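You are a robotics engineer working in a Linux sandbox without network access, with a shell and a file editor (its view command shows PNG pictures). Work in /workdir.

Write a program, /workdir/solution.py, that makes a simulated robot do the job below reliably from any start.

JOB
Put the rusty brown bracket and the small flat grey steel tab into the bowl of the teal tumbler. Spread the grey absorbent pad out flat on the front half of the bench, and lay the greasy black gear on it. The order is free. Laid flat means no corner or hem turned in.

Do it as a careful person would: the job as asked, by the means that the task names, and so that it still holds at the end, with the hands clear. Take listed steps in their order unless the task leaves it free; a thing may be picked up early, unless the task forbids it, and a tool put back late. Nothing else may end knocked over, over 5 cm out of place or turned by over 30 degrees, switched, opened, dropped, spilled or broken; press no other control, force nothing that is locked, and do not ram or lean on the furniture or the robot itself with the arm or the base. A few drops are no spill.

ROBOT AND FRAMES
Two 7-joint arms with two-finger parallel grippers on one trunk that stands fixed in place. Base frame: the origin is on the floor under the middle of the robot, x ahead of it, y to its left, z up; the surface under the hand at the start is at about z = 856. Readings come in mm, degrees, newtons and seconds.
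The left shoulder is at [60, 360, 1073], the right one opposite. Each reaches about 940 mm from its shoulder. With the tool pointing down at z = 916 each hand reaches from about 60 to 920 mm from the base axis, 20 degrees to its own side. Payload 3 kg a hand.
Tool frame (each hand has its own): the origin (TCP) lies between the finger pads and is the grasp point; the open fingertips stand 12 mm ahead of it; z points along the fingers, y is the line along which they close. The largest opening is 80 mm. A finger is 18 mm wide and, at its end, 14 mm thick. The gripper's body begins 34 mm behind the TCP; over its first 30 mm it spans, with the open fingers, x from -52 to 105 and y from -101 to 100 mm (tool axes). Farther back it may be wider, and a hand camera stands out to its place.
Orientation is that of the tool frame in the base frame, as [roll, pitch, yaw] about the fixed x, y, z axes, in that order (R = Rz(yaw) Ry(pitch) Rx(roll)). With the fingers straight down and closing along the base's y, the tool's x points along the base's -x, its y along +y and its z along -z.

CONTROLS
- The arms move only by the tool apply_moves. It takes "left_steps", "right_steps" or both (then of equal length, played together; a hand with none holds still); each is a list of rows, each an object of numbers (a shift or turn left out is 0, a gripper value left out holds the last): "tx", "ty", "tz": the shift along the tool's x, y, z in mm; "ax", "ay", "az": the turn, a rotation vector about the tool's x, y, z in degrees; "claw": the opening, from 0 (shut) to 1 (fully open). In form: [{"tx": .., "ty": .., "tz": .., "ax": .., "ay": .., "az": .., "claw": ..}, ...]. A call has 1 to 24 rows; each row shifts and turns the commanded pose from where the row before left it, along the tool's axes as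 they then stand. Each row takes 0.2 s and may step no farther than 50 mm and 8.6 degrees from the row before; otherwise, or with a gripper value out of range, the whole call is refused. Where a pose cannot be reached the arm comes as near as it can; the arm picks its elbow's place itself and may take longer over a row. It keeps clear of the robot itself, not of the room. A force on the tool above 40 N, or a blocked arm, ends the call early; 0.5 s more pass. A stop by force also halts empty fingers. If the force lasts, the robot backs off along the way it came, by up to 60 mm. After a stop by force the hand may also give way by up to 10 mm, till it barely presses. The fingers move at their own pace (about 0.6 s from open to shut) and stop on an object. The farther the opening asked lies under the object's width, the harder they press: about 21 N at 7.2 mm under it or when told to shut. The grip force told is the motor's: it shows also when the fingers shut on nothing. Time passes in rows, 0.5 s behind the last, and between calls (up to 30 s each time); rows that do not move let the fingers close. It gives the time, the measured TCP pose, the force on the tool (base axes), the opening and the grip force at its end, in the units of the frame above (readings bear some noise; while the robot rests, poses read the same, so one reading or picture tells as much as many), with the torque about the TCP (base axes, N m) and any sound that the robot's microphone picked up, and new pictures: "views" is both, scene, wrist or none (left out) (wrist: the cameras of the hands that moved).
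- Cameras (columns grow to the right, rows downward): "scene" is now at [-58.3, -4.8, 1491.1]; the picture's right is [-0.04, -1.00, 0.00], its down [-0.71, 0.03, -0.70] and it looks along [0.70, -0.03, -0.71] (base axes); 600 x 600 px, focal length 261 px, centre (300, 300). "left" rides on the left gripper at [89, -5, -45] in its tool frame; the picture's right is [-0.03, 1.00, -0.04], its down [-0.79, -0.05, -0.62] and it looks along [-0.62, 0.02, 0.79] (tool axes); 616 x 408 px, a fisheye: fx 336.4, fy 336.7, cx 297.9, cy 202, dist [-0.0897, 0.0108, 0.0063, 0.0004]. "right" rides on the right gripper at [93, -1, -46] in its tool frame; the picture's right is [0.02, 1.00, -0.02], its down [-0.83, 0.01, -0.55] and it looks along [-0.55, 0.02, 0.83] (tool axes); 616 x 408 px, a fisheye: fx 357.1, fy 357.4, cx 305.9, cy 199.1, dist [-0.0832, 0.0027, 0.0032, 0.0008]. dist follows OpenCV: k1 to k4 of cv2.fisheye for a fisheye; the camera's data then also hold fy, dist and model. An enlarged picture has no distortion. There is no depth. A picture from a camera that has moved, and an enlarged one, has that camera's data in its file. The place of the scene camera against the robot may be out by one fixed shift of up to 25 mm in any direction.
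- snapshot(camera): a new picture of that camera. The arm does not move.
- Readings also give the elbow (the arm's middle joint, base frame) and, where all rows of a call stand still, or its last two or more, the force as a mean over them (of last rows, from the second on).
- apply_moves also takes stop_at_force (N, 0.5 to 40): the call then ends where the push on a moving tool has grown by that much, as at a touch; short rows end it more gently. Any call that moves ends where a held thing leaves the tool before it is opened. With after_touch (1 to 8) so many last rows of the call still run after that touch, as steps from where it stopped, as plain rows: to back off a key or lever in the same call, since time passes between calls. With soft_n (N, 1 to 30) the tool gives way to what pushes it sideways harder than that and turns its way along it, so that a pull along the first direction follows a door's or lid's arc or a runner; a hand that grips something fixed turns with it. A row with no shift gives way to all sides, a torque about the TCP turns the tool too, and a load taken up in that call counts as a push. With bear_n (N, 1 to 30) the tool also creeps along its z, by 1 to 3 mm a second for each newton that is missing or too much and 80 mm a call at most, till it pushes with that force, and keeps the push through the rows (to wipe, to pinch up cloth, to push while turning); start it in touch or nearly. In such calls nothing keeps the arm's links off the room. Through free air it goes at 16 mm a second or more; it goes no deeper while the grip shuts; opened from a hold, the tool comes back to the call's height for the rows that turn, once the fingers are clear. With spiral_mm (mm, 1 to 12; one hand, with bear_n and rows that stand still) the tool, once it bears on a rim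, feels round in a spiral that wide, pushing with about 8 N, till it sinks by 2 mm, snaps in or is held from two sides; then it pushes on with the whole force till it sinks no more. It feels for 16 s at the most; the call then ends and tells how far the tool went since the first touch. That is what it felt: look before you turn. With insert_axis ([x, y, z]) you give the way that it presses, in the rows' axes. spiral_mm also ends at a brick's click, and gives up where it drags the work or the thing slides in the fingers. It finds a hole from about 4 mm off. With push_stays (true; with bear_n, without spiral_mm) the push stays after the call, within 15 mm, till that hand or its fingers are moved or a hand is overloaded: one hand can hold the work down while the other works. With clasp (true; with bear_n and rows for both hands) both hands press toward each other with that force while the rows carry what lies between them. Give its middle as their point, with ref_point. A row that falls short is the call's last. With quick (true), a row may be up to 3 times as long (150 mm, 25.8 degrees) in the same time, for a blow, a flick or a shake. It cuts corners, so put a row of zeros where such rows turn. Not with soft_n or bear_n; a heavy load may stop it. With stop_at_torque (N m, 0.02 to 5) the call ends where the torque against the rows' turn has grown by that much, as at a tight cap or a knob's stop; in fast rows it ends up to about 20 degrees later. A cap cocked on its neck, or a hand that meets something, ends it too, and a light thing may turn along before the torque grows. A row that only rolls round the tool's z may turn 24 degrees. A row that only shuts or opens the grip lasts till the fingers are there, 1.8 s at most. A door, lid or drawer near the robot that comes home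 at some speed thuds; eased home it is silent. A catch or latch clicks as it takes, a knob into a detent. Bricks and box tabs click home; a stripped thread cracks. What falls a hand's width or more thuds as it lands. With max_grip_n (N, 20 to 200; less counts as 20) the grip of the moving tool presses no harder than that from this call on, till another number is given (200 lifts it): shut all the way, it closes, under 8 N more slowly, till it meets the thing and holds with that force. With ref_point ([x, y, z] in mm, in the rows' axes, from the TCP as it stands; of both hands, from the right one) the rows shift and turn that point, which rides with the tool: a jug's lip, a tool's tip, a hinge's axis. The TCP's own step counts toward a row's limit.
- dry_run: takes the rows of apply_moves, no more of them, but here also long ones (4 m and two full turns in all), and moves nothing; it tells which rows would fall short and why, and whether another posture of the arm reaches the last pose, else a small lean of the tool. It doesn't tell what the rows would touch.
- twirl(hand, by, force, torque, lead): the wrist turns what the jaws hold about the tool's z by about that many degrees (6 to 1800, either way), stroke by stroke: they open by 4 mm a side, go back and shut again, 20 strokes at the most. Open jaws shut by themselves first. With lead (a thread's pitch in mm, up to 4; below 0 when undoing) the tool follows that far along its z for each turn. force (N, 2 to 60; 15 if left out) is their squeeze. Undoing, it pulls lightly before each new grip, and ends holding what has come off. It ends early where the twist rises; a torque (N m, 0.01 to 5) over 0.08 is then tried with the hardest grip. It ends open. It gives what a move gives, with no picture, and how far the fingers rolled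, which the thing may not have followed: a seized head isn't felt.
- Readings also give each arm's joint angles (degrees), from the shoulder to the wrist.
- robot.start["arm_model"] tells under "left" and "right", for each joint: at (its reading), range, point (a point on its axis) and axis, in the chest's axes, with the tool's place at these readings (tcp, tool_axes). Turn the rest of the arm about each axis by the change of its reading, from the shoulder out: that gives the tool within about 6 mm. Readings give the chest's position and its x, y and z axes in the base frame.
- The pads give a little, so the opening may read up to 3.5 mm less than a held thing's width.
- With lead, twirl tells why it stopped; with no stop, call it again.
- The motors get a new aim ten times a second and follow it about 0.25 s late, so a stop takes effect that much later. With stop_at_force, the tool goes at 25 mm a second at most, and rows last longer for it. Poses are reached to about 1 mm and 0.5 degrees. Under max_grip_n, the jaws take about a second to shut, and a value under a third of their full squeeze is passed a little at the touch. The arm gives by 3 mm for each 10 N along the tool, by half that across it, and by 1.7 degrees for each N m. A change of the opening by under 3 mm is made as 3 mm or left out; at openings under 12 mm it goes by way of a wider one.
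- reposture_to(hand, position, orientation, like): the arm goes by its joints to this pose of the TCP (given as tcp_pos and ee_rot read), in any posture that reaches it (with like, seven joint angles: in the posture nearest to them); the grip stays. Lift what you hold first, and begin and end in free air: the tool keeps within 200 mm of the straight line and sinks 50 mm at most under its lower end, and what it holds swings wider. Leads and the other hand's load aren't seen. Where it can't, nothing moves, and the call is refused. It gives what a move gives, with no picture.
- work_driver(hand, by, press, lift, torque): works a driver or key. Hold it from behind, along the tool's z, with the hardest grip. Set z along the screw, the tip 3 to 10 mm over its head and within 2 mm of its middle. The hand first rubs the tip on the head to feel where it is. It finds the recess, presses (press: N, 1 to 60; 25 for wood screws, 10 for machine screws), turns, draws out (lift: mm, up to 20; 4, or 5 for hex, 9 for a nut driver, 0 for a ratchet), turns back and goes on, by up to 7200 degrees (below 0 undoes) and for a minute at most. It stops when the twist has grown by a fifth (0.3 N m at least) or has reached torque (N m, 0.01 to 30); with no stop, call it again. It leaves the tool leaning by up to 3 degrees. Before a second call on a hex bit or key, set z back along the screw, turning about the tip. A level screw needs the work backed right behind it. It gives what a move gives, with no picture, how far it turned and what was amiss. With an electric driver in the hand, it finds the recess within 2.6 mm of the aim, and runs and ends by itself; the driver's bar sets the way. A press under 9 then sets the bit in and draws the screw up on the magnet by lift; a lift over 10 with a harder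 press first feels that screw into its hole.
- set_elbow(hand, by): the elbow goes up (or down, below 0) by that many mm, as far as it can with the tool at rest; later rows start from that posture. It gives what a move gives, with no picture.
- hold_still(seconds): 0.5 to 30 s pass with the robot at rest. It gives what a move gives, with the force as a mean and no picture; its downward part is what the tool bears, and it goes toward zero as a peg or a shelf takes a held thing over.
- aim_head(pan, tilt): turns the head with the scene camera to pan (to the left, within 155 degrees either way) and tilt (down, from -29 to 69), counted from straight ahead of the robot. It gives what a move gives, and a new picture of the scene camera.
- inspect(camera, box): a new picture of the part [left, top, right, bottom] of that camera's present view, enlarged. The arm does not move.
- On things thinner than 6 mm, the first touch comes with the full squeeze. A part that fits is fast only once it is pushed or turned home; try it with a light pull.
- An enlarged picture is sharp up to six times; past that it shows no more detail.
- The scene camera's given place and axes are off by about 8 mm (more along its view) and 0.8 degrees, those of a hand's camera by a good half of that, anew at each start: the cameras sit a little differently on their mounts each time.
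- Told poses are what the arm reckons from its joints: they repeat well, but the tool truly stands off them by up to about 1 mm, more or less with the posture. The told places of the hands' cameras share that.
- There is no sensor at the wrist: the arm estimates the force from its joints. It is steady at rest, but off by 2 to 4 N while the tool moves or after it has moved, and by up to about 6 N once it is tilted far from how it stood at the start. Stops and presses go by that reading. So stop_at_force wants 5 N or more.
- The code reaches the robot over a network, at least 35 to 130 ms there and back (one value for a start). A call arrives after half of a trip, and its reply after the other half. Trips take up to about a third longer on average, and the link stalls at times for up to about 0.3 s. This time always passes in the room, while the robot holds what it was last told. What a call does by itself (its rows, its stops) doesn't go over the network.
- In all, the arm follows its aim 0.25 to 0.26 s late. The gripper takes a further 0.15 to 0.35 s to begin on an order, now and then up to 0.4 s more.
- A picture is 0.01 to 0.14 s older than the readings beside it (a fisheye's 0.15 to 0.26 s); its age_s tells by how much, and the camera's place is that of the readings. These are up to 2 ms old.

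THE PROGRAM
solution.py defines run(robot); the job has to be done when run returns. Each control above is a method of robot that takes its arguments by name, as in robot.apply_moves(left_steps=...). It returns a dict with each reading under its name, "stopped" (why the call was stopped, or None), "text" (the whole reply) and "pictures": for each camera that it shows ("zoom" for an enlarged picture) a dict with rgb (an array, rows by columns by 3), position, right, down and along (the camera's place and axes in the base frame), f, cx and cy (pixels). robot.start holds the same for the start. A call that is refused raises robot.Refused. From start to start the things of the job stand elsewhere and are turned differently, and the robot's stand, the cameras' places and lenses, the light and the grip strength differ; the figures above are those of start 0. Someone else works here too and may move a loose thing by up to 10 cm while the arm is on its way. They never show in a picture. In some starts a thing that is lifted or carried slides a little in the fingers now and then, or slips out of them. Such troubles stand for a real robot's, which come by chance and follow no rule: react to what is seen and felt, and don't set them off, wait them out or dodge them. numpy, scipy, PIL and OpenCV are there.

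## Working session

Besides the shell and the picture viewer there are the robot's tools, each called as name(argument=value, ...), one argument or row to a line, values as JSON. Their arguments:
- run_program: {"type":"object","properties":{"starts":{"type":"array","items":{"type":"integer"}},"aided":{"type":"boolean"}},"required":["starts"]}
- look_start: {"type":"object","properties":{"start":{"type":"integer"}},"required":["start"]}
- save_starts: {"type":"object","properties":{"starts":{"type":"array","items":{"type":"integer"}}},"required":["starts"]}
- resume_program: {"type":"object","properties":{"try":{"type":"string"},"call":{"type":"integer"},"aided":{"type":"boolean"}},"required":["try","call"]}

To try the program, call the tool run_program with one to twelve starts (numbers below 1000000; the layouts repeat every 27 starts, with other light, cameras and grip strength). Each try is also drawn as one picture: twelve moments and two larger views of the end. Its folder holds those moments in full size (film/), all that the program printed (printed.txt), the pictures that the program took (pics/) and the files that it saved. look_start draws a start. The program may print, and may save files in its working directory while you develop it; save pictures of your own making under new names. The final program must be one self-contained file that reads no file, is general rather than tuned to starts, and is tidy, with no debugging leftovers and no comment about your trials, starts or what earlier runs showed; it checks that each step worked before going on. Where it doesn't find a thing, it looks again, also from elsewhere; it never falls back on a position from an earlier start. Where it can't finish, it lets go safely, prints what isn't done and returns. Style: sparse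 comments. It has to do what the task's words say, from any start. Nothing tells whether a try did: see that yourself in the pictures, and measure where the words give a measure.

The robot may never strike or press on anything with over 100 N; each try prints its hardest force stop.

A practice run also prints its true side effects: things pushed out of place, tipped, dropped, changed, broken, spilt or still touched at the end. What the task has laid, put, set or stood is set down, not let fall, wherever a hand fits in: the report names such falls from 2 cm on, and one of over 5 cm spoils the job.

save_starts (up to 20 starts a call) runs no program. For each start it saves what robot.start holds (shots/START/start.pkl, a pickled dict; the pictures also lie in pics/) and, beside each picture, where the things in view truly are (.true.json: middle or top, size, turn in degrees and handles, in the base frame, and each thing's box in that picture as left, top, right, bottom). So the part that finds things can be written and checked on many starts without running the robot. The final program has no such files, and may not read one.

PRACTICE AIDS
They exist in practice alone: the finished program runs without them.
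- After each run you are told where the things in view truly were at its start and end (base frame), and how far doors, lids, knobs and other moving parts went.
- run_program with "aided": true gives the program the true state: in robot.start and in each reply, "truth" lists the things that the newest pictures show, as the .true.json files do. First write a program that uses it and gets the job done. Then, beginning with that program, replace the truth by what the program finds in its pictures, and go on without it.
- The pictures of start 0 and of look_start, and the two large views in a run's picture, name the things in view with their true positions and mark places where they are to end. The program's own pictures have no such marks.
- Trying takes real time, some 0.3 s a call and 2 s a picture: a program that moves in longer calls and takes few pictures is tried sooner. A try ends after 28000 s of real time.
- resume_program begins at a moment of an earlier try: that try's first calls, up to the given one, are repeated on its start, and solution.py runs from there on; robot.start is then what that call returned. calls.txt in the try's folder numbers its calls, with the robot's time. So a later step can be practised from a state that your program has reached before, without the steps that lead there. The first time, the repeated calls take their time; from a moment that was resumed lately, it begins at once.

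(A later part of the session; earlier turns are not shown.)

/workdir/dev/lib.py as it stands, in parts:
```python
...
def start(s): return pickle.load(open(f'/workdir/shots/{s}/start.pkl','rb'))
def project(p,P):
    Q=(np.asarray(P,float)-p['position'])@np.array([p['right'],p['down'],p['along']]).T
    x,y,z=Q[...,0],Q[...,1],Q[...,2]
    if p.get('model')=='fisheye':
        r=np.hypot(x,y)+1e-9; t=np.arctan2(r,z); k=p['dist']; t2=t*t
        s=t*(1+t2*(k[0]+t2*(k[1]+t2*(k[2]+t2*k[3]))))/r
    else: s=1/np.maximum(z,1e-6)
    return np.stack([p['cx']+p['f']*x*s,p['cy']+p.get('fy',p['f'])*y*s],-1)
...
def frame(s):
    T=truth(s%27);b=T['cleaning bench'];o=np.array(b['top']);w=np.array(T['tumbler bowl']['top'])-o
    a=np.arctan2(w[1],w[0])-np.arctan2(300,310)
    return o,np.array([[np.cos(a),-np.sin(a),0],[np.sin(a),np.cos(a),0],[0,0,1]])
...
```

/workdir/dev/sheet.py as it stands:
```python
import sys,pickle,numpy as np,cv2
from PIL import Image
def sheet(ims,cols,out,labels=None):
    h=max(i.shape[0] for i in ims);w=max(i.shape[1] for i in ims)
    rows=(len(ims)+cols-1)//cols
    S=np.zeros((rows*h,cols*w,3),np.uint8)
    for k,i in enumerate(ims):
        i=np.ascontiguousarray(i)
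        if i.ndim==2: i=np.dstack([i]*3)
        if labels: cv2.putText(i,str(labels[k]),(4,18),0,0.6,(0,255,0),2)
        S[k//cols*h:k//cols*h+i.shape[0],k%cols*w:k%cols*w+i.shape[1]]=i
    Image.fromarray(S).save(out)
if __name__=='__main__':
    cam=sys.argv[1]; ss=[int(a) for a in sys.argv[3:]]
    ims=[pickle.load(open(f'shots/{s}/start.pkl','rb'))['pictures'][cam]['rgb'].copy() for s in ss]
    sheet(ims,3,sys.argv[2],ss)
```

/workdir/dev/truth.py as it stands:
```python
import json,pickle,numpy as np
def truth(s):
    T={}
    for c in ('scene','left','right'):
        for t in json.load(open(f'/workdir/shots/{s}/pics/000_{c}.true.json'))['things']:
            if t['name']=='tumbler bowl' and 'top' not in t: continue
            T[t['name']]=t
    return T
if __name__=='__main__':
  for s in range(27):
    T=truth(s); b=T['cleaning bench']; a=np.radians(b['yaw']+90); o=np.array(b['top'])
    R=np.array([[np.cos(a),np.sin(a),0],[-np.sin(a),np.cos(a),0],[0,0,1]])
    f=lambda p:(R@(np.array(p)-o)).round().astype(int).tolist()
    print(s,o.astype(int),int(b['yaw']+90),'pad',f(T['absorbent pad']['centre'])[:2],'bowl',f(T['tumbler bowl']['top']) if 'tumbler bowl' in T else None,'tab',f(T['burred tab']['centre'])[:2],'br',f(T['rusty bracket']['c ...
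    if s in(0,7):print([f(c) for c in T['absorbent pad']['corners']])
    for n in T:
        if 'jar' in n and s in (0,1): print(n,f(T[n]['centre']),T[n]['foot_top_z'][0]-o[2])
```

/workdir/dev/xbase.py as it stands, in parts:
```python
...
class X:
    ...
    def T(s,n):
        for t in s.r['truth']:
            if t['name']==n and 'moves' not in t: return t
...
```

View /workdir/dev/a.png

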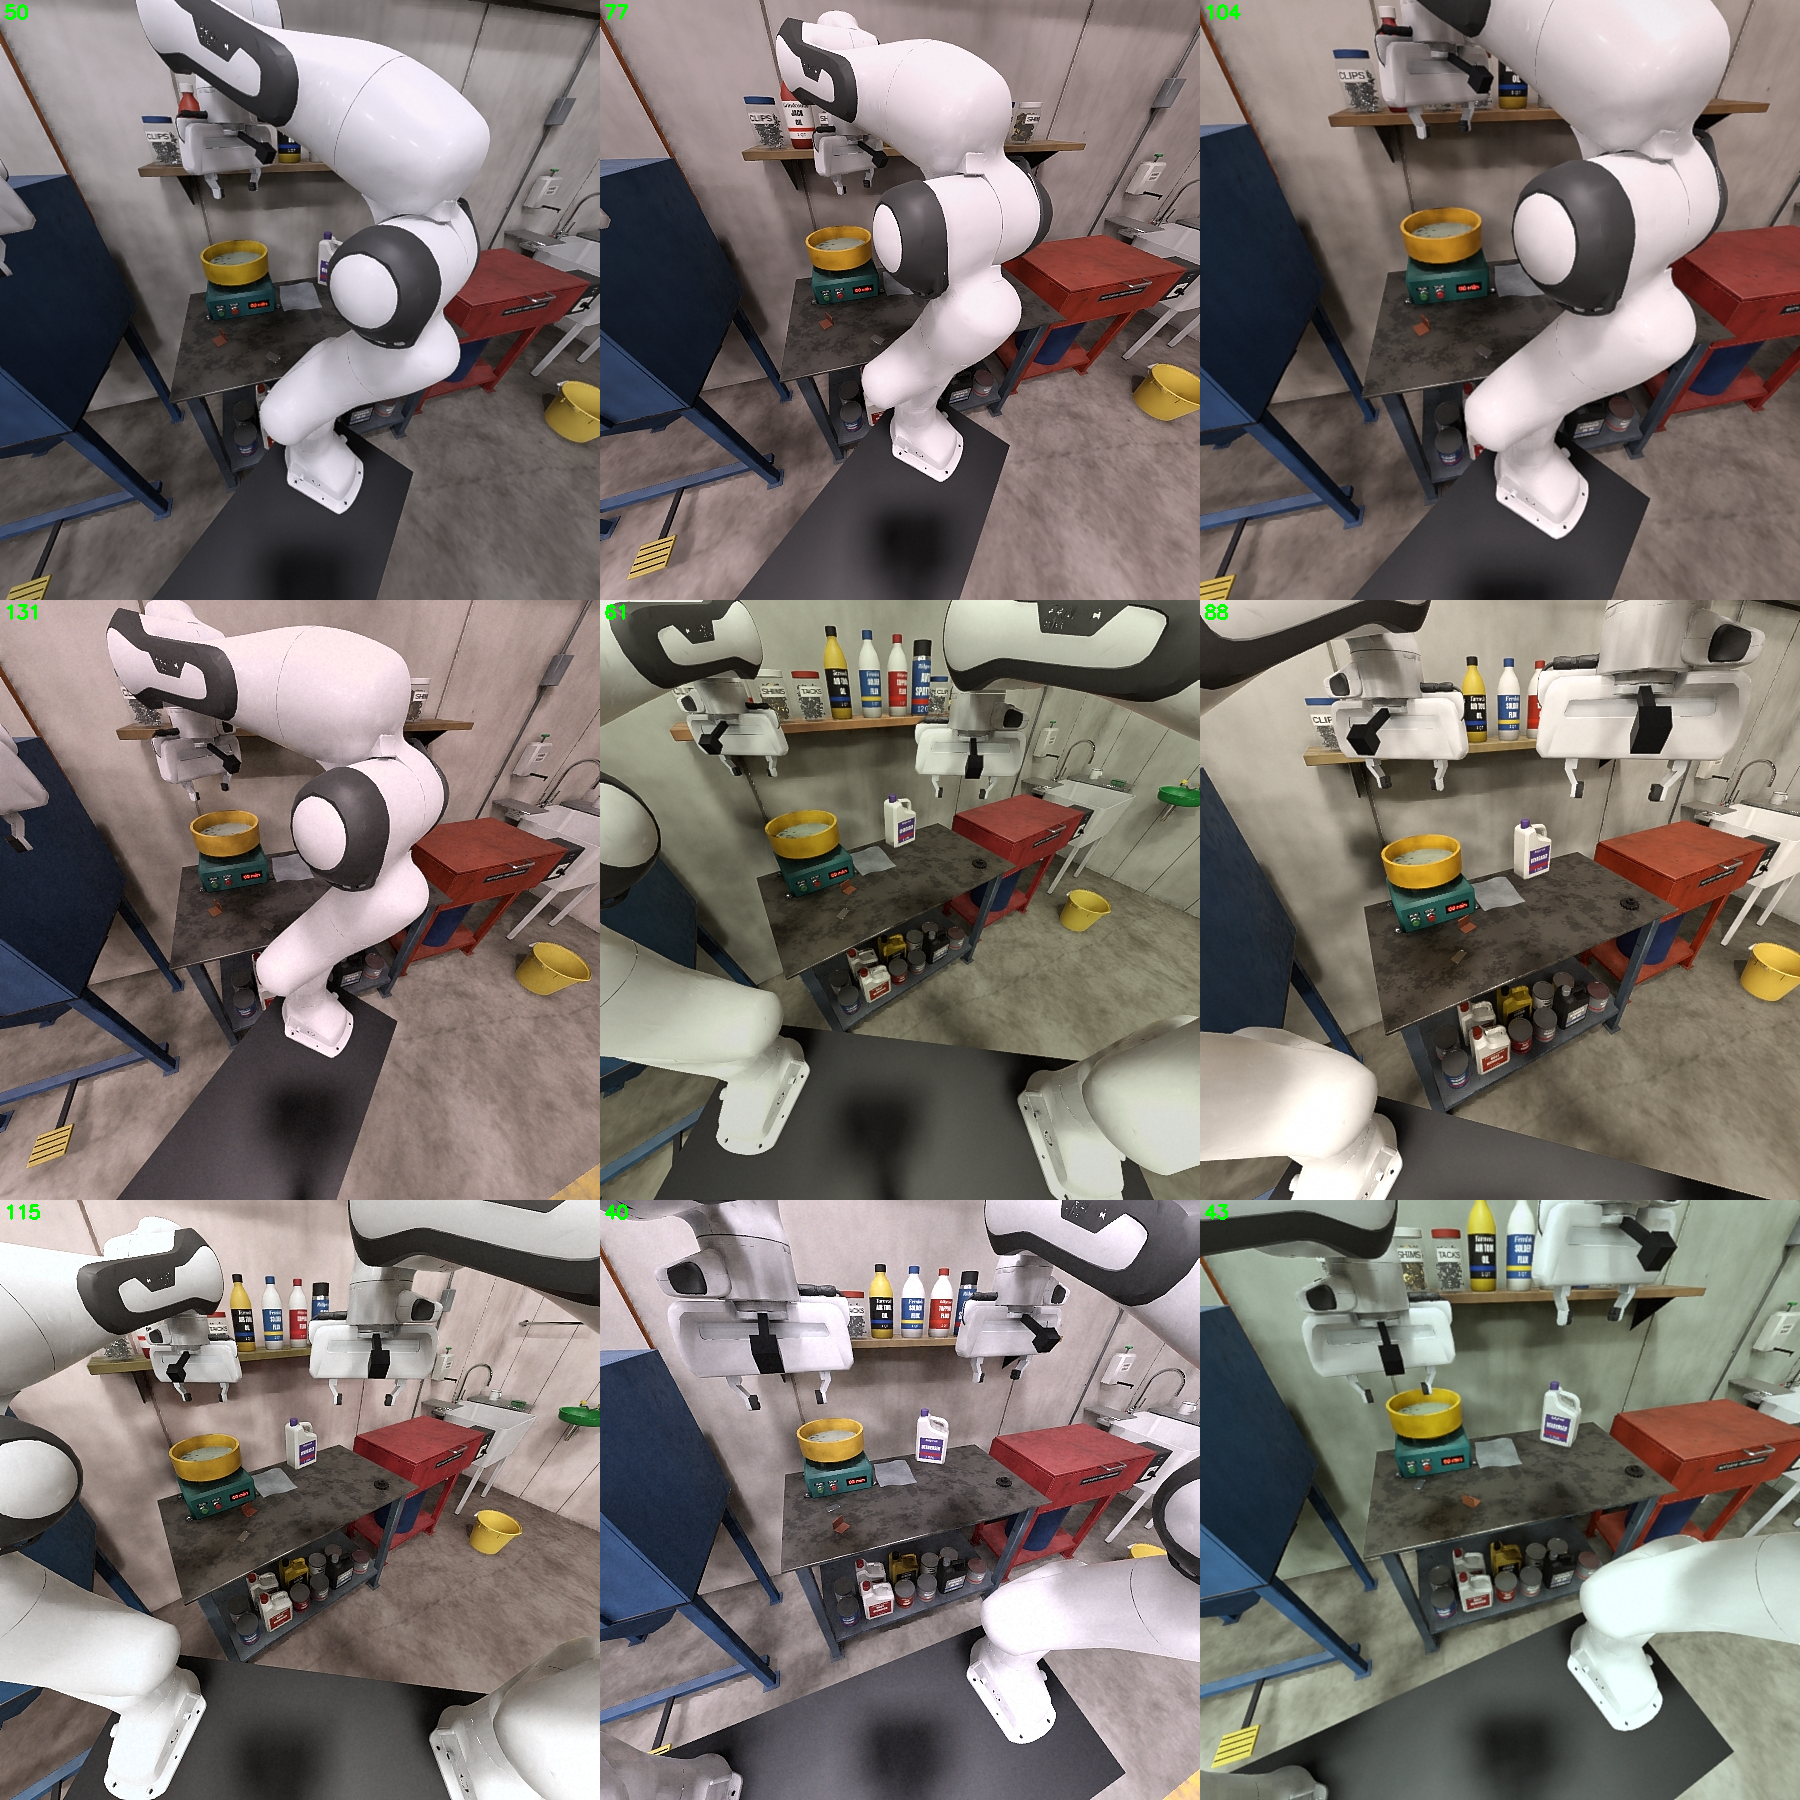

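```bash
cd /workdir && cat > dev/t5.py <<'E'
from lib import *
import os
np.set_printoptions(precision=2,suppress=True,linewidth=200)
S=sorted(int(s) for s in os.listdir('/workdir/shots'))
D={}
for s in S:
    d=start(s);o,R=frame(s);T=truth(s)
    for c,p in d['pictures'].items():
        im=cv2.GaussianBlur(p['rgb'].astype(np.float32),(0,0),.8)
        px=im.reshape(-1,3);m=(px.min(1)>30)&(px.max(1)<235)&(px.min(1)>.6*px.max(1))
        g=np.median(px[m]/px[m].mean(1,keepdims=True),0);im=im/g
        W=lambda *a:o+R@a
        pts={'bowl':W(180,300,205),'media':W(340,300,195),'teal':W(205,305,70),'tealtop':W(215,200,110),'pad':W(250,0,3),'bench':W(0,0,0),'stain':W(35,255,0),'rust':np.array(T['rusty bracket']['centre'])-[0,0,12],'gear':T['greasy gear']['centre'],'tab':T['burred tab']['centre'],'cab':W(200,790,200),'red':W(200,-800,40)}
        for n,P in pts.items():
            u,v=project(p,P).astype(int)
            if 20<u<580 and 10<v<(580 if c=='scene' else 290) and not(s%27==23 and c=='scene'):
                r,g_,b=im[v,u];D.setdefault(n,[]).append([(r-g_)/(r+g_+8),(g_-b)/(g_+b+8),(r+g_+b)/3])
for n,a in D.items():
    a=np.array(a);q=[0,3,15,50,85,97,100];print(f'{n:8}',len(a),np.percentile(a[:,0],q),np.percentile(a[:,1],q),np.percentile(a[:,2],q).astype(int))
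# image circle
for s in S[:10]:
    p=start(s)['pictures']['left'];y,x=np.mgrid[:408,:616];r=np.hypot(x-p['cx'],y-p['cy']);g=p['rgb'].mean(2)
    print(p['f'],[int(g[(r>a)&(r<a+8)].mean()) for a in range(290,365,8)])
E
python3 dev/t5.py
```

```text
bowl     121 [0.05 0.06 0.07 0.09 0.11 0.13 0.15] [0.34 0.39 0.43 0.5  0.56 0.63 0.68] [ 77  95 107 128 143 155 166]
media    74 [-0.07 -0.05 -0.04 -0.02  0.09  0.14  0.15] [0.   0.02 0.03 0.07 0.47 0.62 0.68] [ 83  92 112 147 168 185 211]
teal     165 [-0.46 -0.41 -0.38 -0.33 -0.23 -0.17  0.41] [-0.06 -0.05 -0.04 -0.02  0.    0.02  0.08] [ 24  42  54  69  94 111 141]
tealtop  156 [-0.39 -0.34 -0.26 -0.21 -0.18 -0.17 -0.15] [-0.05 -0.04 -0.03 -0.01  0.01  0.02  0.05] [ 40  56  71  96 112 125 144]
pad      166 [-0.05 -0.04 -0.04 -0.03 -0.03 -0.02 -0.02] [-0.06 -0.06 -0.05 -0.04 -0.03 -0.02 -0.02] [101 112 126 140 155 167 207]
bench    166 [-0.01 -0.01 -0.    0.01  0.02  0.04  0.05] [-0.02 -0.01 -0.01  0.01  0.03  0.05  0.08] [ 27  34  41  68  87 114 126]
stain    174 [-0.02 -0.01 -0.    0.01  0.03  0.05  0.25] [-0.05 -0.01  0.    0.02  0.05  0.09  0.24] [ 18  31  44  66  87 105 111]
rust     167 [0.02 0.1  0.2  0.23 0.29 0.32 0.38] [0.02 0.06 0.08 0.14 0.19 0.25 0.39] [ 15  27  38  70  96 105 127]
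gear     147 [-0.03 -0.01  0.01  0.02  0.04  0.06  0.08] [-0.05 -0.04 -0.03 -0.01  0.01  0.04  0.05] [ 8 12 17 27 36 48 84]
tab      170 [-0.04 -0.03 -0.02 -0.01  0.02  0.04  0.07] [-0.06 -0.05 -0.04 -0.02  0.02  0.05  0.13] [ 27  44  60  95 127 179 236]
cab      63 [-0.25 -0.23 -0.21 -0.18 -0.12 -0.    0.01] [-0.2  -0.19 -0.19 -0.16 -0.13 -0.    0.02] [ 26  29  33  37  45  68 144]
red      93 [0.02 0.25 0.29 0.31 0.34 0.36 0.37] [-0.05 -0.03 -0.01  0.03  0.08  0.11  0.13] [ 74  77  82  93 105 118 140]
336.4 [73, 72, 72, 70, 72, 73, 81, 8, 0, 0]
352.3 [87, 87, 90, 99, 103, 107, 112, 116, 108, 112]
353.9 [95, 100, 101, 98, 97, 101, 119, 5, 1, 0]
353.7 [103, 105, 110, 113, 117, 128, 136, 92, 0, 0]
345.9 [76, 79, 80, 80, 85, 90, 103, 49, 0, 0]
347.5 [111, 108, 105, 102, 110, 117, 127, 149, 53, 0]
348.4 [87, 88, 95, 100, 109, 111, 115, 105, 0, 0]
353.0 [114, 114, 106, 92, 85, 84, 85, 84, 88, 10]
350.2 [93, 97, 99, 102, 105, 110, 115, 116, 110, 1]
366.6 [89, 91, 94, 104, 101, 101, 99, 99, 111, 144]
```

```bash
cd /workdir && mkdir -p dev/src && cat > dev/src/10_head.py <<'E'
"""Bracket and tab into the tumbler's bowl; pad flat on the bench's front half, gear on the pad.

Lengths are in mm and angles in degrees. The bench frame has its origin in the middle of the
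top's front edge: u runs toward the wall, v to the left. A tool pose is [x, y, z, yaw, lean]:
fingers down, leaning toward the direction yaw, with the hand camera on the opposite side.
"""
import itertools

import cv2
import numpy as np
from scipy.optimize import least_squares, minimize
from scipy.spatial.transform import Rotation

HANDS = ('left', 'right')
BENCH_DEPTH, BENCH_LENGTH, BENCH_ROUGH_Z = 600, 1100, 860
BOWL_ON_BENCH = (470, 300)
BOWL_RADIUS, BOWL_WALL = 135, 10
BOWL_FOOT, BOWL_FILL, BOWL_RIM = 160, 195, 250
FINGERTIP, FULL_OPENING = 12, 80
UP = np.array([0., 0., 1.])

# Fixed furniture, as boxes (lowest corner, highest corner) in the bench frame.
FURNITURE = {
    'tumbler': ((348, 165, 0), (595, 435, 125)),
    'buttons': ((330, 318, 30), (350, 412, 70)),
    'shelf': ((440, -800, 530), (700, 650, 850)),
    'wall': ((620, -3000, -900), (900, 3000, 2000)),
    'cabinet': ((-110, 730, -200), (700, 1800, 600)),
    'washer': ((20, -1500, -900), (700, -620, 80)),
}


class Trouble(Exception):
    """A step did not work out."""


def wrap(angle, period=360):
    return (angle + period / 2) % period - period / 2


def heading(angle):
    return np.array([np.cos(np.radians(angle)), np.sin(np.radians(angle)), 0.])


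def bearing(vector):
    return np.degrees(np.arctan2(vector[1], vector[0]))


def turn(angle):
    return np.column_stack([heading(angle), heading(angle + 90), UP])


def apart(a, b):
    return np.hypot(a[0] - b[0], a[1] - b[1])


def box_corners(low, high):
    return np.array(list(itertools.product(*zip(low, high))), float)


class Frame:
    """A place and a turn about the vertical."""

    def __init__(self, origin, yaw=0.):
        self.origin, self.yaw, self.axes = np.array(origin, float), float(yaw), turn(yaw)

    def world(self, points):
        return self.origin + np.asarray(points, float) @ self.axes.T

    def local(self, points):
        return (np.asarray(points, float) - self.origin) @ self.axes

    def grid(self, u_range, v_range, step, height=0.):
        u, v = np.meshgrid(np.arange(*u_range, step), np.arange(*v_range, step), indexing='ij')
        return self.world(np.stack([u, v, np.full(u.shape, height)], -1))


def on_bench(bench, points, inset=0.):
    local = bench.local(points)
    return ((np.abs(local[..., 0] - BENCH_DEPTH / 2) < BENCH_DEPTH / 2 - inset)
            & (np.abs(local[..., 1]) < BENCH_LENGTH / 2 - inset))


E
cat > dev/src/20_view.py <<'E'
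# ---------------------------------------------------------------- pictures

def colour_cast(rgb):
    pixels = cv2.blur(rgb, (3, 3)).reshape(-1, 3).astype(np.float32)
    low, high = pixels.min(1), pixels.max(1)
    greys = pixels[(low > 30) & (high < 235) & (low > 0.6 * high)]
    return np.median(greys / greys.mean(1, keepdims=True), 0)


class View:
    """A white-balanced picture with its camera."""

    def __init__(self, picture, cast, hand=None):
        self.hand = hand
        self.rgb = picture['rgb'].astype(np.float32) / cast
        self.centre = np.array([picture['cx'], picture['cy']]) - 0.5
        self.focal = np.array([picture['f'], picture.get('fy', picture['f'])])
        self.dist = picture['dist'] if picture.get('model') == 'fisheye' else None
        axes = Rotation.from_matrix(np.column_stack([picture[k] for k in ('right', 'down', 'along')]))
        self.told = np.array(picture['position'], float), axes.as_matrix()
        self.position, self.axes = self.told
        self.clear = np.ones(self.rgb.shape[:2], np.uint8)
        if self.dist is not None:
            rows, columns = np.indices(self.clear.shape)
            self.clear[np.hypot(columns - self.centre[0], rows - self.centre[1]) > 325] = 0
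        red, green, blue = cv2.split(cv2.GaussianBlur(self.rgb, (0, 0), 0.8))
        self.grey = (red + green + blue) / 3
        self.redness = (red - green) / (red + green + 8)
        self.yellowness = (green - blue) / (green + blue + 8)

    def correct(self, error):
        """Applies a mounting error: a shift and a turn in the camera's own axes."""
        position, axes = self.told
        self.position = position + axes @ error[:3]
        self.axes = axes @ Rotation.from_rotvec(error[3:], degrees=True).as_matrix()

    def _bend(self, angle):
        return np.polyval([*self.dist[::-1], 1], np.minimum(angle, 1.4) ** 2)

    def project(self, points):
        local = (np.asarray(points, float) - self.position) @ self.axes
        if self.dist is None:
            scale = 1 / np.maximum(local[..., 2], 1e-3)
        else:
            radius = np.hypot(local[..., 0], local[..., 1]) + 1e-9
            angle = np.arctan2(radius, local[..., 2])
            scale = angle * self._bend(angle) / radius
        return self.centre + self.focal * local[..., :2] * scale[..., None]

    def rays(self, pixels):
        flat = (np.asarray(pixels, float) - self.centre) / self.focal
        radius = np.linalg.norm(flat, axis=-1, keepdims=True) + 1e-9
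        angle = np.arctan(radius)
        if self.dist is not None:
            for _ in range(8):
                angle = radius / self._bend(angle)
        return np.concatenate([flat / radius * np.sin(angle), np.cos(angle)], -1) @ self.axes.T

    def on_level(self, pixels, z):
        rays = self.rays(pixels)
        return self.position + rays * (z - self.position[2]) / np.minimum(rays[..., 2:], -1e-3)

    def sample(self, image, grid):
        """The image at a grid of points, and where that grid is in clear view."""
        pixels = self.project(grid).astype(np.float32)
        values = cv2.remap(image, pixels, None, cv2.INTER_LINEAR, borderMode=cv2.BORDER_REPLICATE)
        return values, cv2.remap(self.clear, pixels, None, cv2.INTER_NEAREST) > 0

    def outline(self, corners):
        """The pixels that a convex solid covers."""
        points = np.concatenate([np.linspace(a, b, 5) for a, b in itertools.combinations(corners, 2)])
        points = points[(points - self.position) @ self.axes[:, 2] > 5]
        mask = np.zeros_like(self.clear)
        if len(points) > 2:
            cv2.fillConvexPoly(mask, cv2.convexHull(self.project(points).round().astype(np.int32)), 1)
        return mask > 0

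    def hide_gripper(self, tcp, axes, opening):
        half = opening / 2
        finger = np.concatenate([box_corners((-15, half - 10, -10), (15, half + 24, 22)),
                                 box_corners((-18, half - 6, -40), (18, half + 52, -8))])
        for solid in (finger, finger * [1, -1, 1], box_corners((-32, -110, -45), (32, 110, -22))):
            self.clear[self.outline(tcp + solid @ axes.T)] = 0

    def yellow(self):
        return (self.yellowness > 0.27) & (self.redness > 0) & (self.redness < 0.45 * self.yellowness)

    def teal(self):
        return (self.redness < -0.14) & (np.abs(self.yellowness + 0.01) < 0.08)

    def rusty(self):
        return ((self.redness > 0.14) & (self.yellowness > 0)
                & (self.yellowness < 1.5 * self.redness) & (self.clear > 0))

    def purple(self):
        return (self.yellowness < -0.14) & (self.redness > 0.02) & (self.grey > 25)


def blobs(mask, least):
    """The pixels (column, row) of each connected patch, the largest first."""
    _, labels, stats, _ = cv2.connectedComponentsWithStats(mask.astype(np.uint8))
    areas = stats[1:, cv2.CC_STAT_AREA]
    return [np.argwhere(labels == i + 1)[:, ::-1] for i in np.argsort(-areas) if areas[i] >= least]


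E
cat > dev/src/30_room.py <<'E'
# ---------------------------------------------------------------- the workplace

def bowl_pixels(view, bench_z):
    """The yellow patch that sits on a teal body, or None."""
    teal = view.teal().astype(np.float32)
    best, best_share = None, 0.15
    for pixels in blobs(view.yellow(), 400):
        middle = view.on_level((pixels.min(0) + pixels.max(0)) / 2, bench_z + BOWL_FILL)
        under = Frame(middle).grid((-150, 150), (-150, 150), 10, 50 - BOWL_FILL)
        values, seen = view.sample(teal, under)
        if (values * seen).mean() > best_share:
            best, best_share = pixels, (values * seen).mean()
    return best


def find_bowl(views, bench_z):
    """The bowl's axis at bench level: the rays along its outline graze a cylinder."""
    heights = np.linspace(BOWL_FOOT, BOWL_RIM, 10) + bench_z
    crossings, guesses = [], []
    for view in views:
        pixels = bowl_pixels(view, bench_z)
        if pixels is None:
            continue
        hull = cv2.convexHull(pixels.astype(np.int32))[:, 0]
        free = cv2.erode(view.clear, np.ones((7, 7), np.uint8), borderValue=0)
        hull = hull[free[hull[:, 1], hull[:, 0]] > 0]
        crossings.append(np.stack([view.on_level(hull, z)[:, :2] for z in heights], 1))
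        guesses.append(view.on_level((pixels.min(0) + pixels.max(0)) / 2, heights.mean())[:2])
    if sum(map(len, crossings)) < 12:
        return None
    crossings = np.concatenate(crossings)

    def misses(centre):
        return np.linalg.norm(crossings - centre, axis=2).min(1) - BOWL_RADIUS

    centre = least_squares(misses, np.median(guesses, 0), loss='soft_l1', f_scale=3).x
    return np.array([*centre, bench_z]) if np.median(np.abs(misses(centre))) < 15 else None


def edge_score(views, bench, reach, step):
    """How well the top's outline fits, for each shift of the bench along u and along v."""
    shifts = np.arange(-reach, reach + step, step)
    across = np.arange(-reach - step, reach + 2 * step, step)
    scores = np.zeros((2, len(shifts)))
    edges = [(0, u, np.arange(-BENCH_LENGTH / 2, BENCH_LENGTH / 2, 4)) for u in (0, BENCH_DEPTH)]
    edges += [(1, v, np.arange(0, BENCH_DEPTH, 4)) for v in (-BENCH_LENGTH / 2, BENCH_LENGTH / 2)]
    for view, (axis, place, along) in itertools.product(views, edges):
        points = np.zeros((len(across), len(along), 3))
        points[..., axis], points[..., 1 - axis] = place + across[:, None], along
        values, seen = view.sample(view.rgb, bench.world(points))
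        values = np.log(values + 10)
        change = np.clip(values[2:] - values[:-2], -0.25, 0.25) * (seen[2:] & seen[:-2])[..., None]
        pieces = np.median(change.reshape(len(shifts), -1, 25, 3), 2)
        scores[axis] += np.linalg.norm(pieces, axis=2).sum(1)
    return shifts, cv2.GaussianBlur(scores, (5, 1), 0.8)


def fit_bench(views, guesses, reach, step):
    best, best_score = None, -1
    for guess in guesses:
        shifts, scores = edge_score(views, guess, reach, step)
        if scores.max(1).sum() > best_score:
            best_score = scores.max(1).sum()
            best = Frame(guess.world([*shifts[scores.argmax(1)], 0]), guess.yaw)
    return best


def find_bench(views, bowl, yaws, reach, step):
    """Searches for the top's edges round the tumbler, which is bolted to it."""
    guesses = [Frame(bowl - turn(yaw) @ [*BOWL_ON_BENCH, 0], yaw) for yaw in yaws]
    return fit_bench(views, guesses, reach, step)


E
cat > dev/build.sh <<'E'
#!/bin/sh
cat /workdir/dev/src/*.py > /workdir/dev/sol.py
E
chmod +x dev/build.sh; dev/build.sh
cat > dev/t6.py <<'E'
import lib,os,time
from sol import *
np.set_printoptions(precision=1,suppress=True,linewidth=200)
S=sorted(int(s) for s in os.listdir('/workdir/shots'));E=[]
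for s in S:
    d=lib.start(s);o,R=lib.frame(s);T=Frame(o+R@[-160,0,0],bearing(R[:,0]));t=time.time()
    V=[View(p,colour_cast(p['rgb']),c) for c,p in d['pictures'].items()]
    for v in V[1:]: v.hide_gripper(np.array(d[v.hand+'_tcp_pos']),Rotation.from_euler('xyz',d[v.hand+'_ee_rot'],degrees=True).as_matrix(),80)
    bs=[find_bowl([v],860) for v in V];b=find_bowl(V,860)
    B=find_bench(V,b,np.arange(-70,71,2),48,4)
    e=[*(T.local(b)[:2]-[470,300]),*T.local(B.world([300,0,0]))[:2]-[300,0],B.yaw-T.yaw];E.append(e)
    if s<12 or np.abs(e).max()>18 or abs(e[4])>2: print(s,[None if x is None else (T.local(x)[:2]-[470,300]).round().tolist() for x in bs],np.array(e),round(time.time()-t,1))
print(np.mean(E,0),np.std(E,0),np.abs(E).max(0))
E
cd dev && python3 t6.py
```

```text
0 [[22.0, -2.0], [5.0, -5.0], [1.0, -3.0]] [ 7.2 -4.1  0.6 -4.9  0.3] 0.9
1 [[3.0, -7.0], [12.0, 38.0], [10.0, 2.0]] [ 9.   0.9  0.7 -7.6  1.4] 0.8Traceback (most recent call last):
  File "/workdir/dev/t6.py", line 10, in <module>
    B=find_bench(V,b,np.arange(-70,71,2),48,4)
  File "/workdir/dev/sol.py", line 258, in find_bench
    guesses = [Frame(bowl - turn(yaw) @ [*BOWL_ON_BENCH, 0], yaw) for yaw in yaws]
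                     ~~~~~^~~~~~~~~~~~~~~~~~~~~~~~~~~~~~~~~
TypeError: unsupported operand type(s) for -: 'NoneType' and 'float'
```

```bash
cd /workdir/dev && cat > t7.py <<'E'
import lib,os,time
from sol import *
np.set_printoptions(precision=1,suppress=True,linewidth=200)
S=sorted(int(s) for s in os.listdir('/workdir/shots'));D=[];ims=[]
for s in S:
    d=lib.start(s);o,R=lib.frame(s);T=Frame(o+R@[-160,0,0],bearing(R[:,0]))
    V=[View(p,colour_cast(p['rgb']),c) for c,p in d['pictures'].items()]
    for v in V[1:]: v.hide_gripper(np.array(d[v.hand+'_tcp_pos']),Rotation.from_euler('xyz',d[v.hand+'_ee_rot'],degrees=True).as_matrix(),80)
    for v in V:
        px=bowl_pixels(v,860)
        im=np.clip(v.rgb,0,255).astype(np.uint8);im[v.clear==0]//=3
        if px is not None:
            hull = cv2.convexHull(px.astype(np.int32))[:, 0]
            free = cv2.erode(v.clear, np.ones((7, 7), np.uint8), borderValue=0)
            hull = hull[free[hull[:, 1], hull[:, 0]] > 0]
            im[px[:,1],px[:,0]]=(255,0,255)
            for h in hull: cv2.circle(im,tuple(h.tolist()),2,(0,255,0),-1)
            if v.hand!='scene': D.append((np.tile(T.local(v.position),(len(hull),1)),v.rays(hull)@T.axes))
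        elif v.hand=='scene': print('none',s)
        if s in(1,2): ims.append(im)
lib.sheet([ims[i] for i in (0,1,2,3,4,5)],3,'a.png')
P=np.concatenate([a for a,b in D]);Q=np.concatenate([b for a,b in D])
def f(x):
    z=np.linspace(x[1],x[2],10);X=P[:,None]+Q[:,None]*((z-P[:,2:])/Q[:,2:])[...,None]
    return np.linalg.norm(X[...,:2]-[470,300],axis=2).min(1)-x[0]
r=least_squares(f,[135,160,250],loss='cauchy',f_scale=5);print(r.x,np.median(abs(r.fun)))
E
python3 t7.py
```

```text
[134.8 165.  250. ] 4.056348594305689
```

View /workdir/dev/a.png

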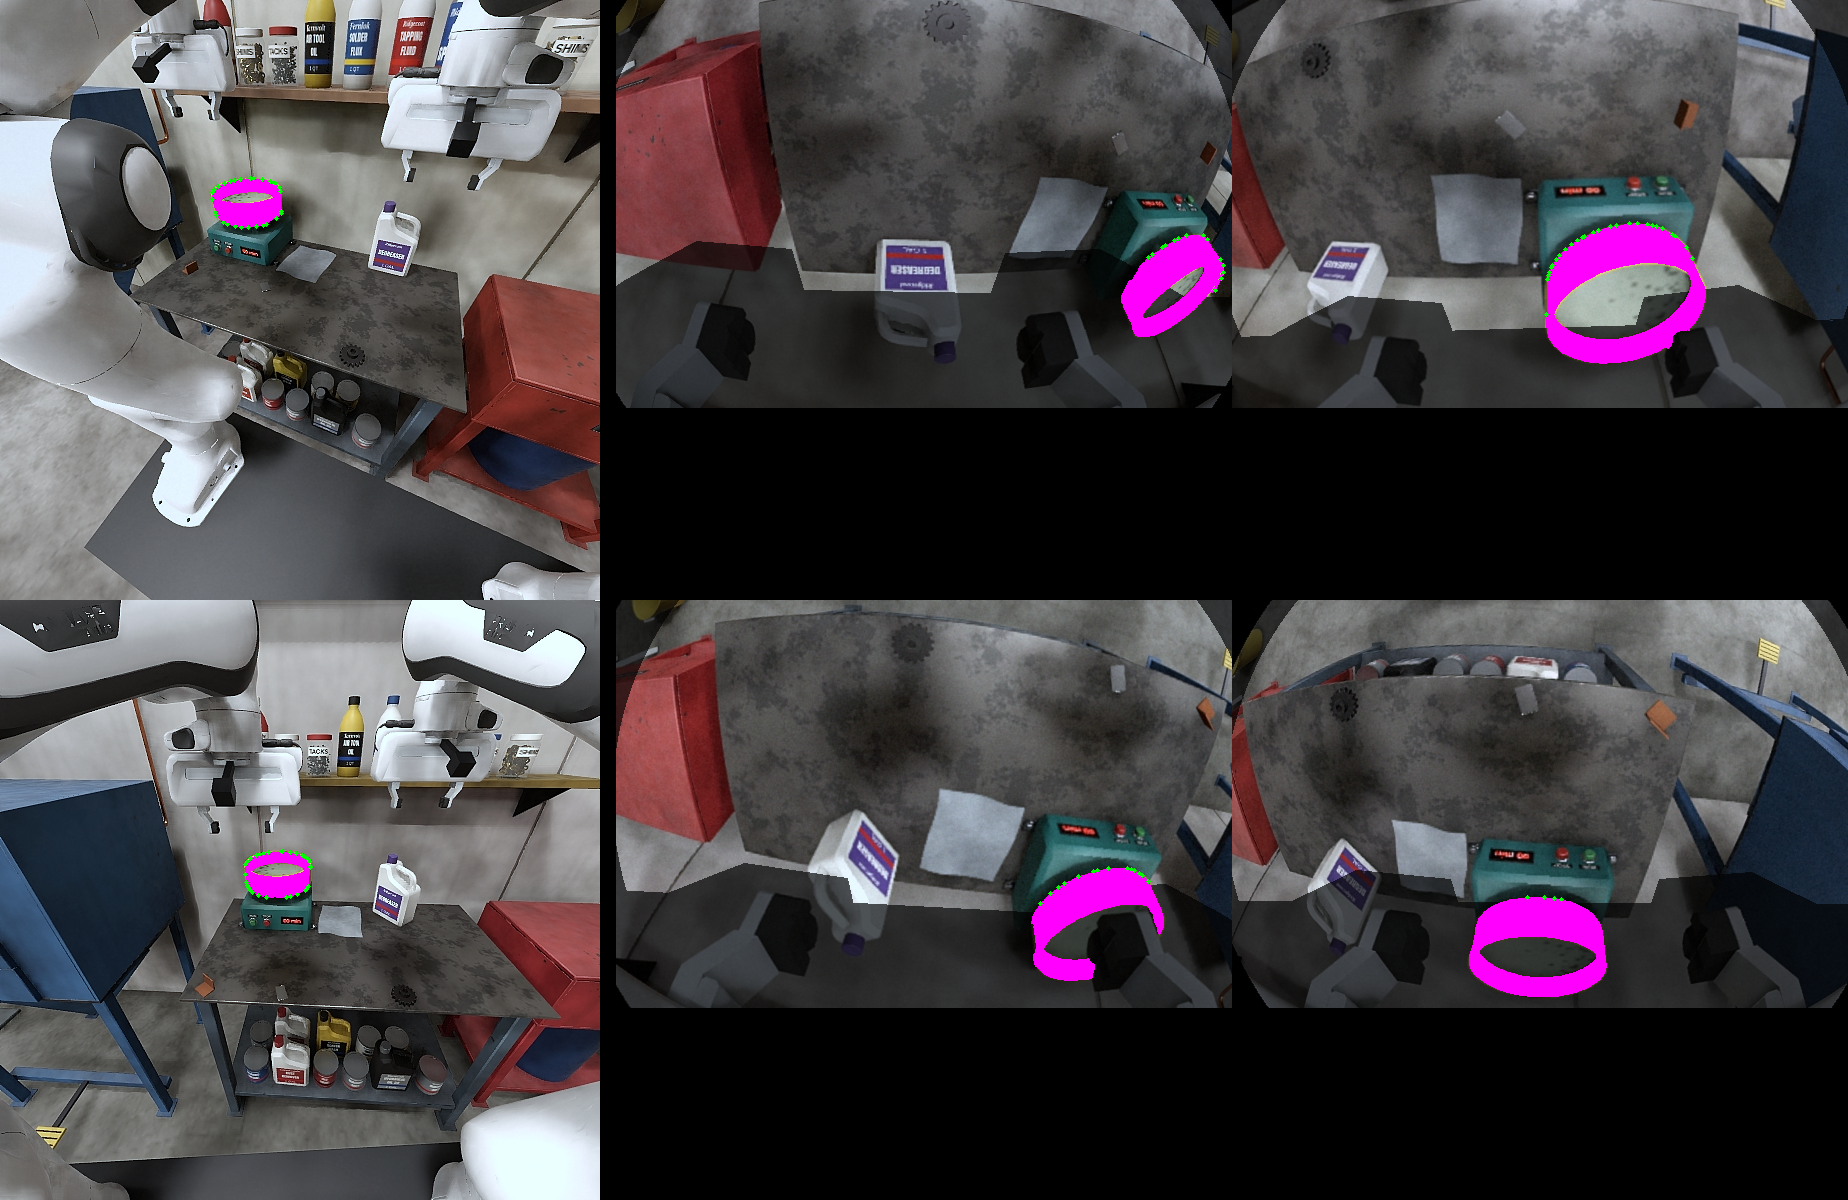

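```bash
cd /workdir/dev && python3 - <<'E'
import re
s=open('src/20_view.py').read()
a=s.index('    def outline(self, corners):');b=s.index('    def yellow(self):')
s=s[:a]+'''    def hide(self, origin, axes, boxes):
        """Marks the pixels that look at any of these boxes, given in a frame of their own."""
        height, width = self.clear.shape
        rays = self.rays(np.stack(np.meshgrid(np.arange(1.5, width, 4), np.arange(1.5, height, 4)), -1))
        rays, eye = rays @ axes + 1e-9, (self.position - origin) @ axes
        hit = np.zeros(rays.shape[:2], bool)
        for box in boxes:
            spans = (np.array(box) - eye)[:, None, None] / rays
            hit |= np.maximum(spans.min(0).max(2), 0) < spans.max(0).min(2)
        self.clear[cv2.resize(hit.astype(np.uint8), (width, height)) > 0] = 0

    def hide_gripper(self, tcp, axes, opening):
        half = opening / 2
        finger = np.array([((-14, half - 10, -12), (14, half + 24, 19)),
                           ((-15, half - 4, -40), (15, half + 44, -4))])
        self.hide(tcp, axes, [*finger, *finger * [1, -1, 1], ((-25, -110, -45), (25, 110, -27))])

'''+s[b:]
open('src/20_view.py','w').write(s)
s=open('src/10_head.py').read().replace('160, 195, 250','165, 195, 250');open('src/10_head.py','w').write(s)
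s=open('src/30_room.py').read().replace('< 15 else','< 30 else');open('src/30_room.py','w').write(s)
E
./build.sh; python3 t6.py; python3 t7.py
```

```text
0 [[18.0, -3.0], [1.0, -8.0], [-4.0, -3.0]] [ 1.2 -4.7 -1.4 -5.5  0.3] 0.7
1 [[-1.0, -11.0], [8.0, 30.0], [6.0, 1.0]] [ 5.5  0.2  1.2 -8.2  1.4] 0.7
2 [[58.0, 31.0], [-6.0, -5.0], [-9.0, 1.0]] [-4.1  1.5 -6.9  3.1 -0.5] 0.7
3 [[24.0, 3.0], [-10.0, 12.0], [6.0, 0.0]] [ 7.   2.1  4.8  1.6 -1.2] 0.8
4 [[4.0, 5.0], [14.0, 18.0], [14.0, 2.0]] [11.7  5.5  1.4  2.   1.1] 0.8
5 [[-9.0, 14.0], None, [4.0, 0.0]] [ 1.5  6.4 -2.6 -2.2  1.5] 0.8
6 [[-16.0, -31.0], [-0.0, 5.0], None] [-0.  -3.6 -8.2  4.5 -0. ] 0.8
7 [[57.0, -10.0], [-15.0, -9.0], [-11.0, 5.0]] [ -8.8  -1.5 -12.4  -4.1   0.8] 0.7
8 [[-2.0, 13.0], [15.0, -0.0], [8.0, 0.0]] [ 5.9  3.   2.3  1.1 -0.7] 0.7
9 [[24.0, 4.0], None, [-12.0, 4.0]] [ -5.8  -0.5 -10.3  -4.2  -0.1] 0.7
10 [[15.0, -16.0], [7.0, 4.0], [-2.0, 2.0]] [ 2.9 -0.  -3.3  2.9  0.4] 0.7
11 [[64.0, 23.0], [-5.0, 6.0], [2.0, 7.0]] [ 4.5  7.   2.3  4.2 -0.4] 0.7
16 [[40.0, 6.0], None, [-1.0, 1.0]] [32.4  7.6  4.6  0.8  0.8] 0.7
22 [[28.0, -4.0], [-6.0, -4.0], [1.0, -4.0]] [ 1.4 -4.6 19.2 -7.5 -0.4] 0.7
28 [[41.0, 48.0], [13.0, 24.0], [3.0, 13.0]] [14.  26.2  6.   5.7  1.4] 0.7
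32 [[64.0, 27.0], [19.0, 30.0], [11.0, -4.0]] [25.5  8.4  9.5 -4.5  1.5] 0.7
35 [[48.0, -11.0], None, [21.0, 9.0]] [30.2  1.5 10.6 -4.3 -0.7] 0.7
36 [[74.0, 28.0], [1.0, -10.0], [16.0, 3.0]] [20.3  1.7  7.8  2.  -0.1] 0.7
45 [[-32.0, -25.0], [-17.0, -11.0], [-18.0, 1.0]] [-20.5 -11.4 -12.4  -1.7   0.8] 0.7
46 [[9.0, 25.0], [-8.0, -3.0], [-21.0, 10.0]] [-14.2  11.5   2.1  23.4   0.1] 0.7
47 [[45.0, 58.0], None, [-4.0, 18.0]] [29.7 43.3 -3.3 27.9  2. ] 0.7
48 [[22.0, 42.0], None, [-17.0, 8.0]] [-12.   10.  -16.7  19.    2.2] 0.7
49 [[30.0, -2.0], [-2.0, -3.0], [21.0, 9.0]] [19.3  1.   1.2 -5.7 -0.4] 0.7
53 [[22.0, 33.0], [10.0, 22.0], [11.0, 3.0]] [11.7 19.9 -6.5  4.4  1.1] 0.7
61 [[-22.0, 12.0], [-18.0, -7.0], [8.0, 14.0]] [-12.6   9.  -22.7   8.6  -1.2] 0.8
88 [[-26.0, -1.0], [-17.0, -12.0], [-9.0, 9.0]] [-17.5  -2.1 -23.8 -10.6  -1.2] 0.9
[ 2.4  2.9 -2.8  0.6  0. ] [11.6  8.4  8.5  8.2  0.9] [32.4 43.3 23.8 27.9  2.2]
[134.1 164.4 246.8] 4.464877316611222
```

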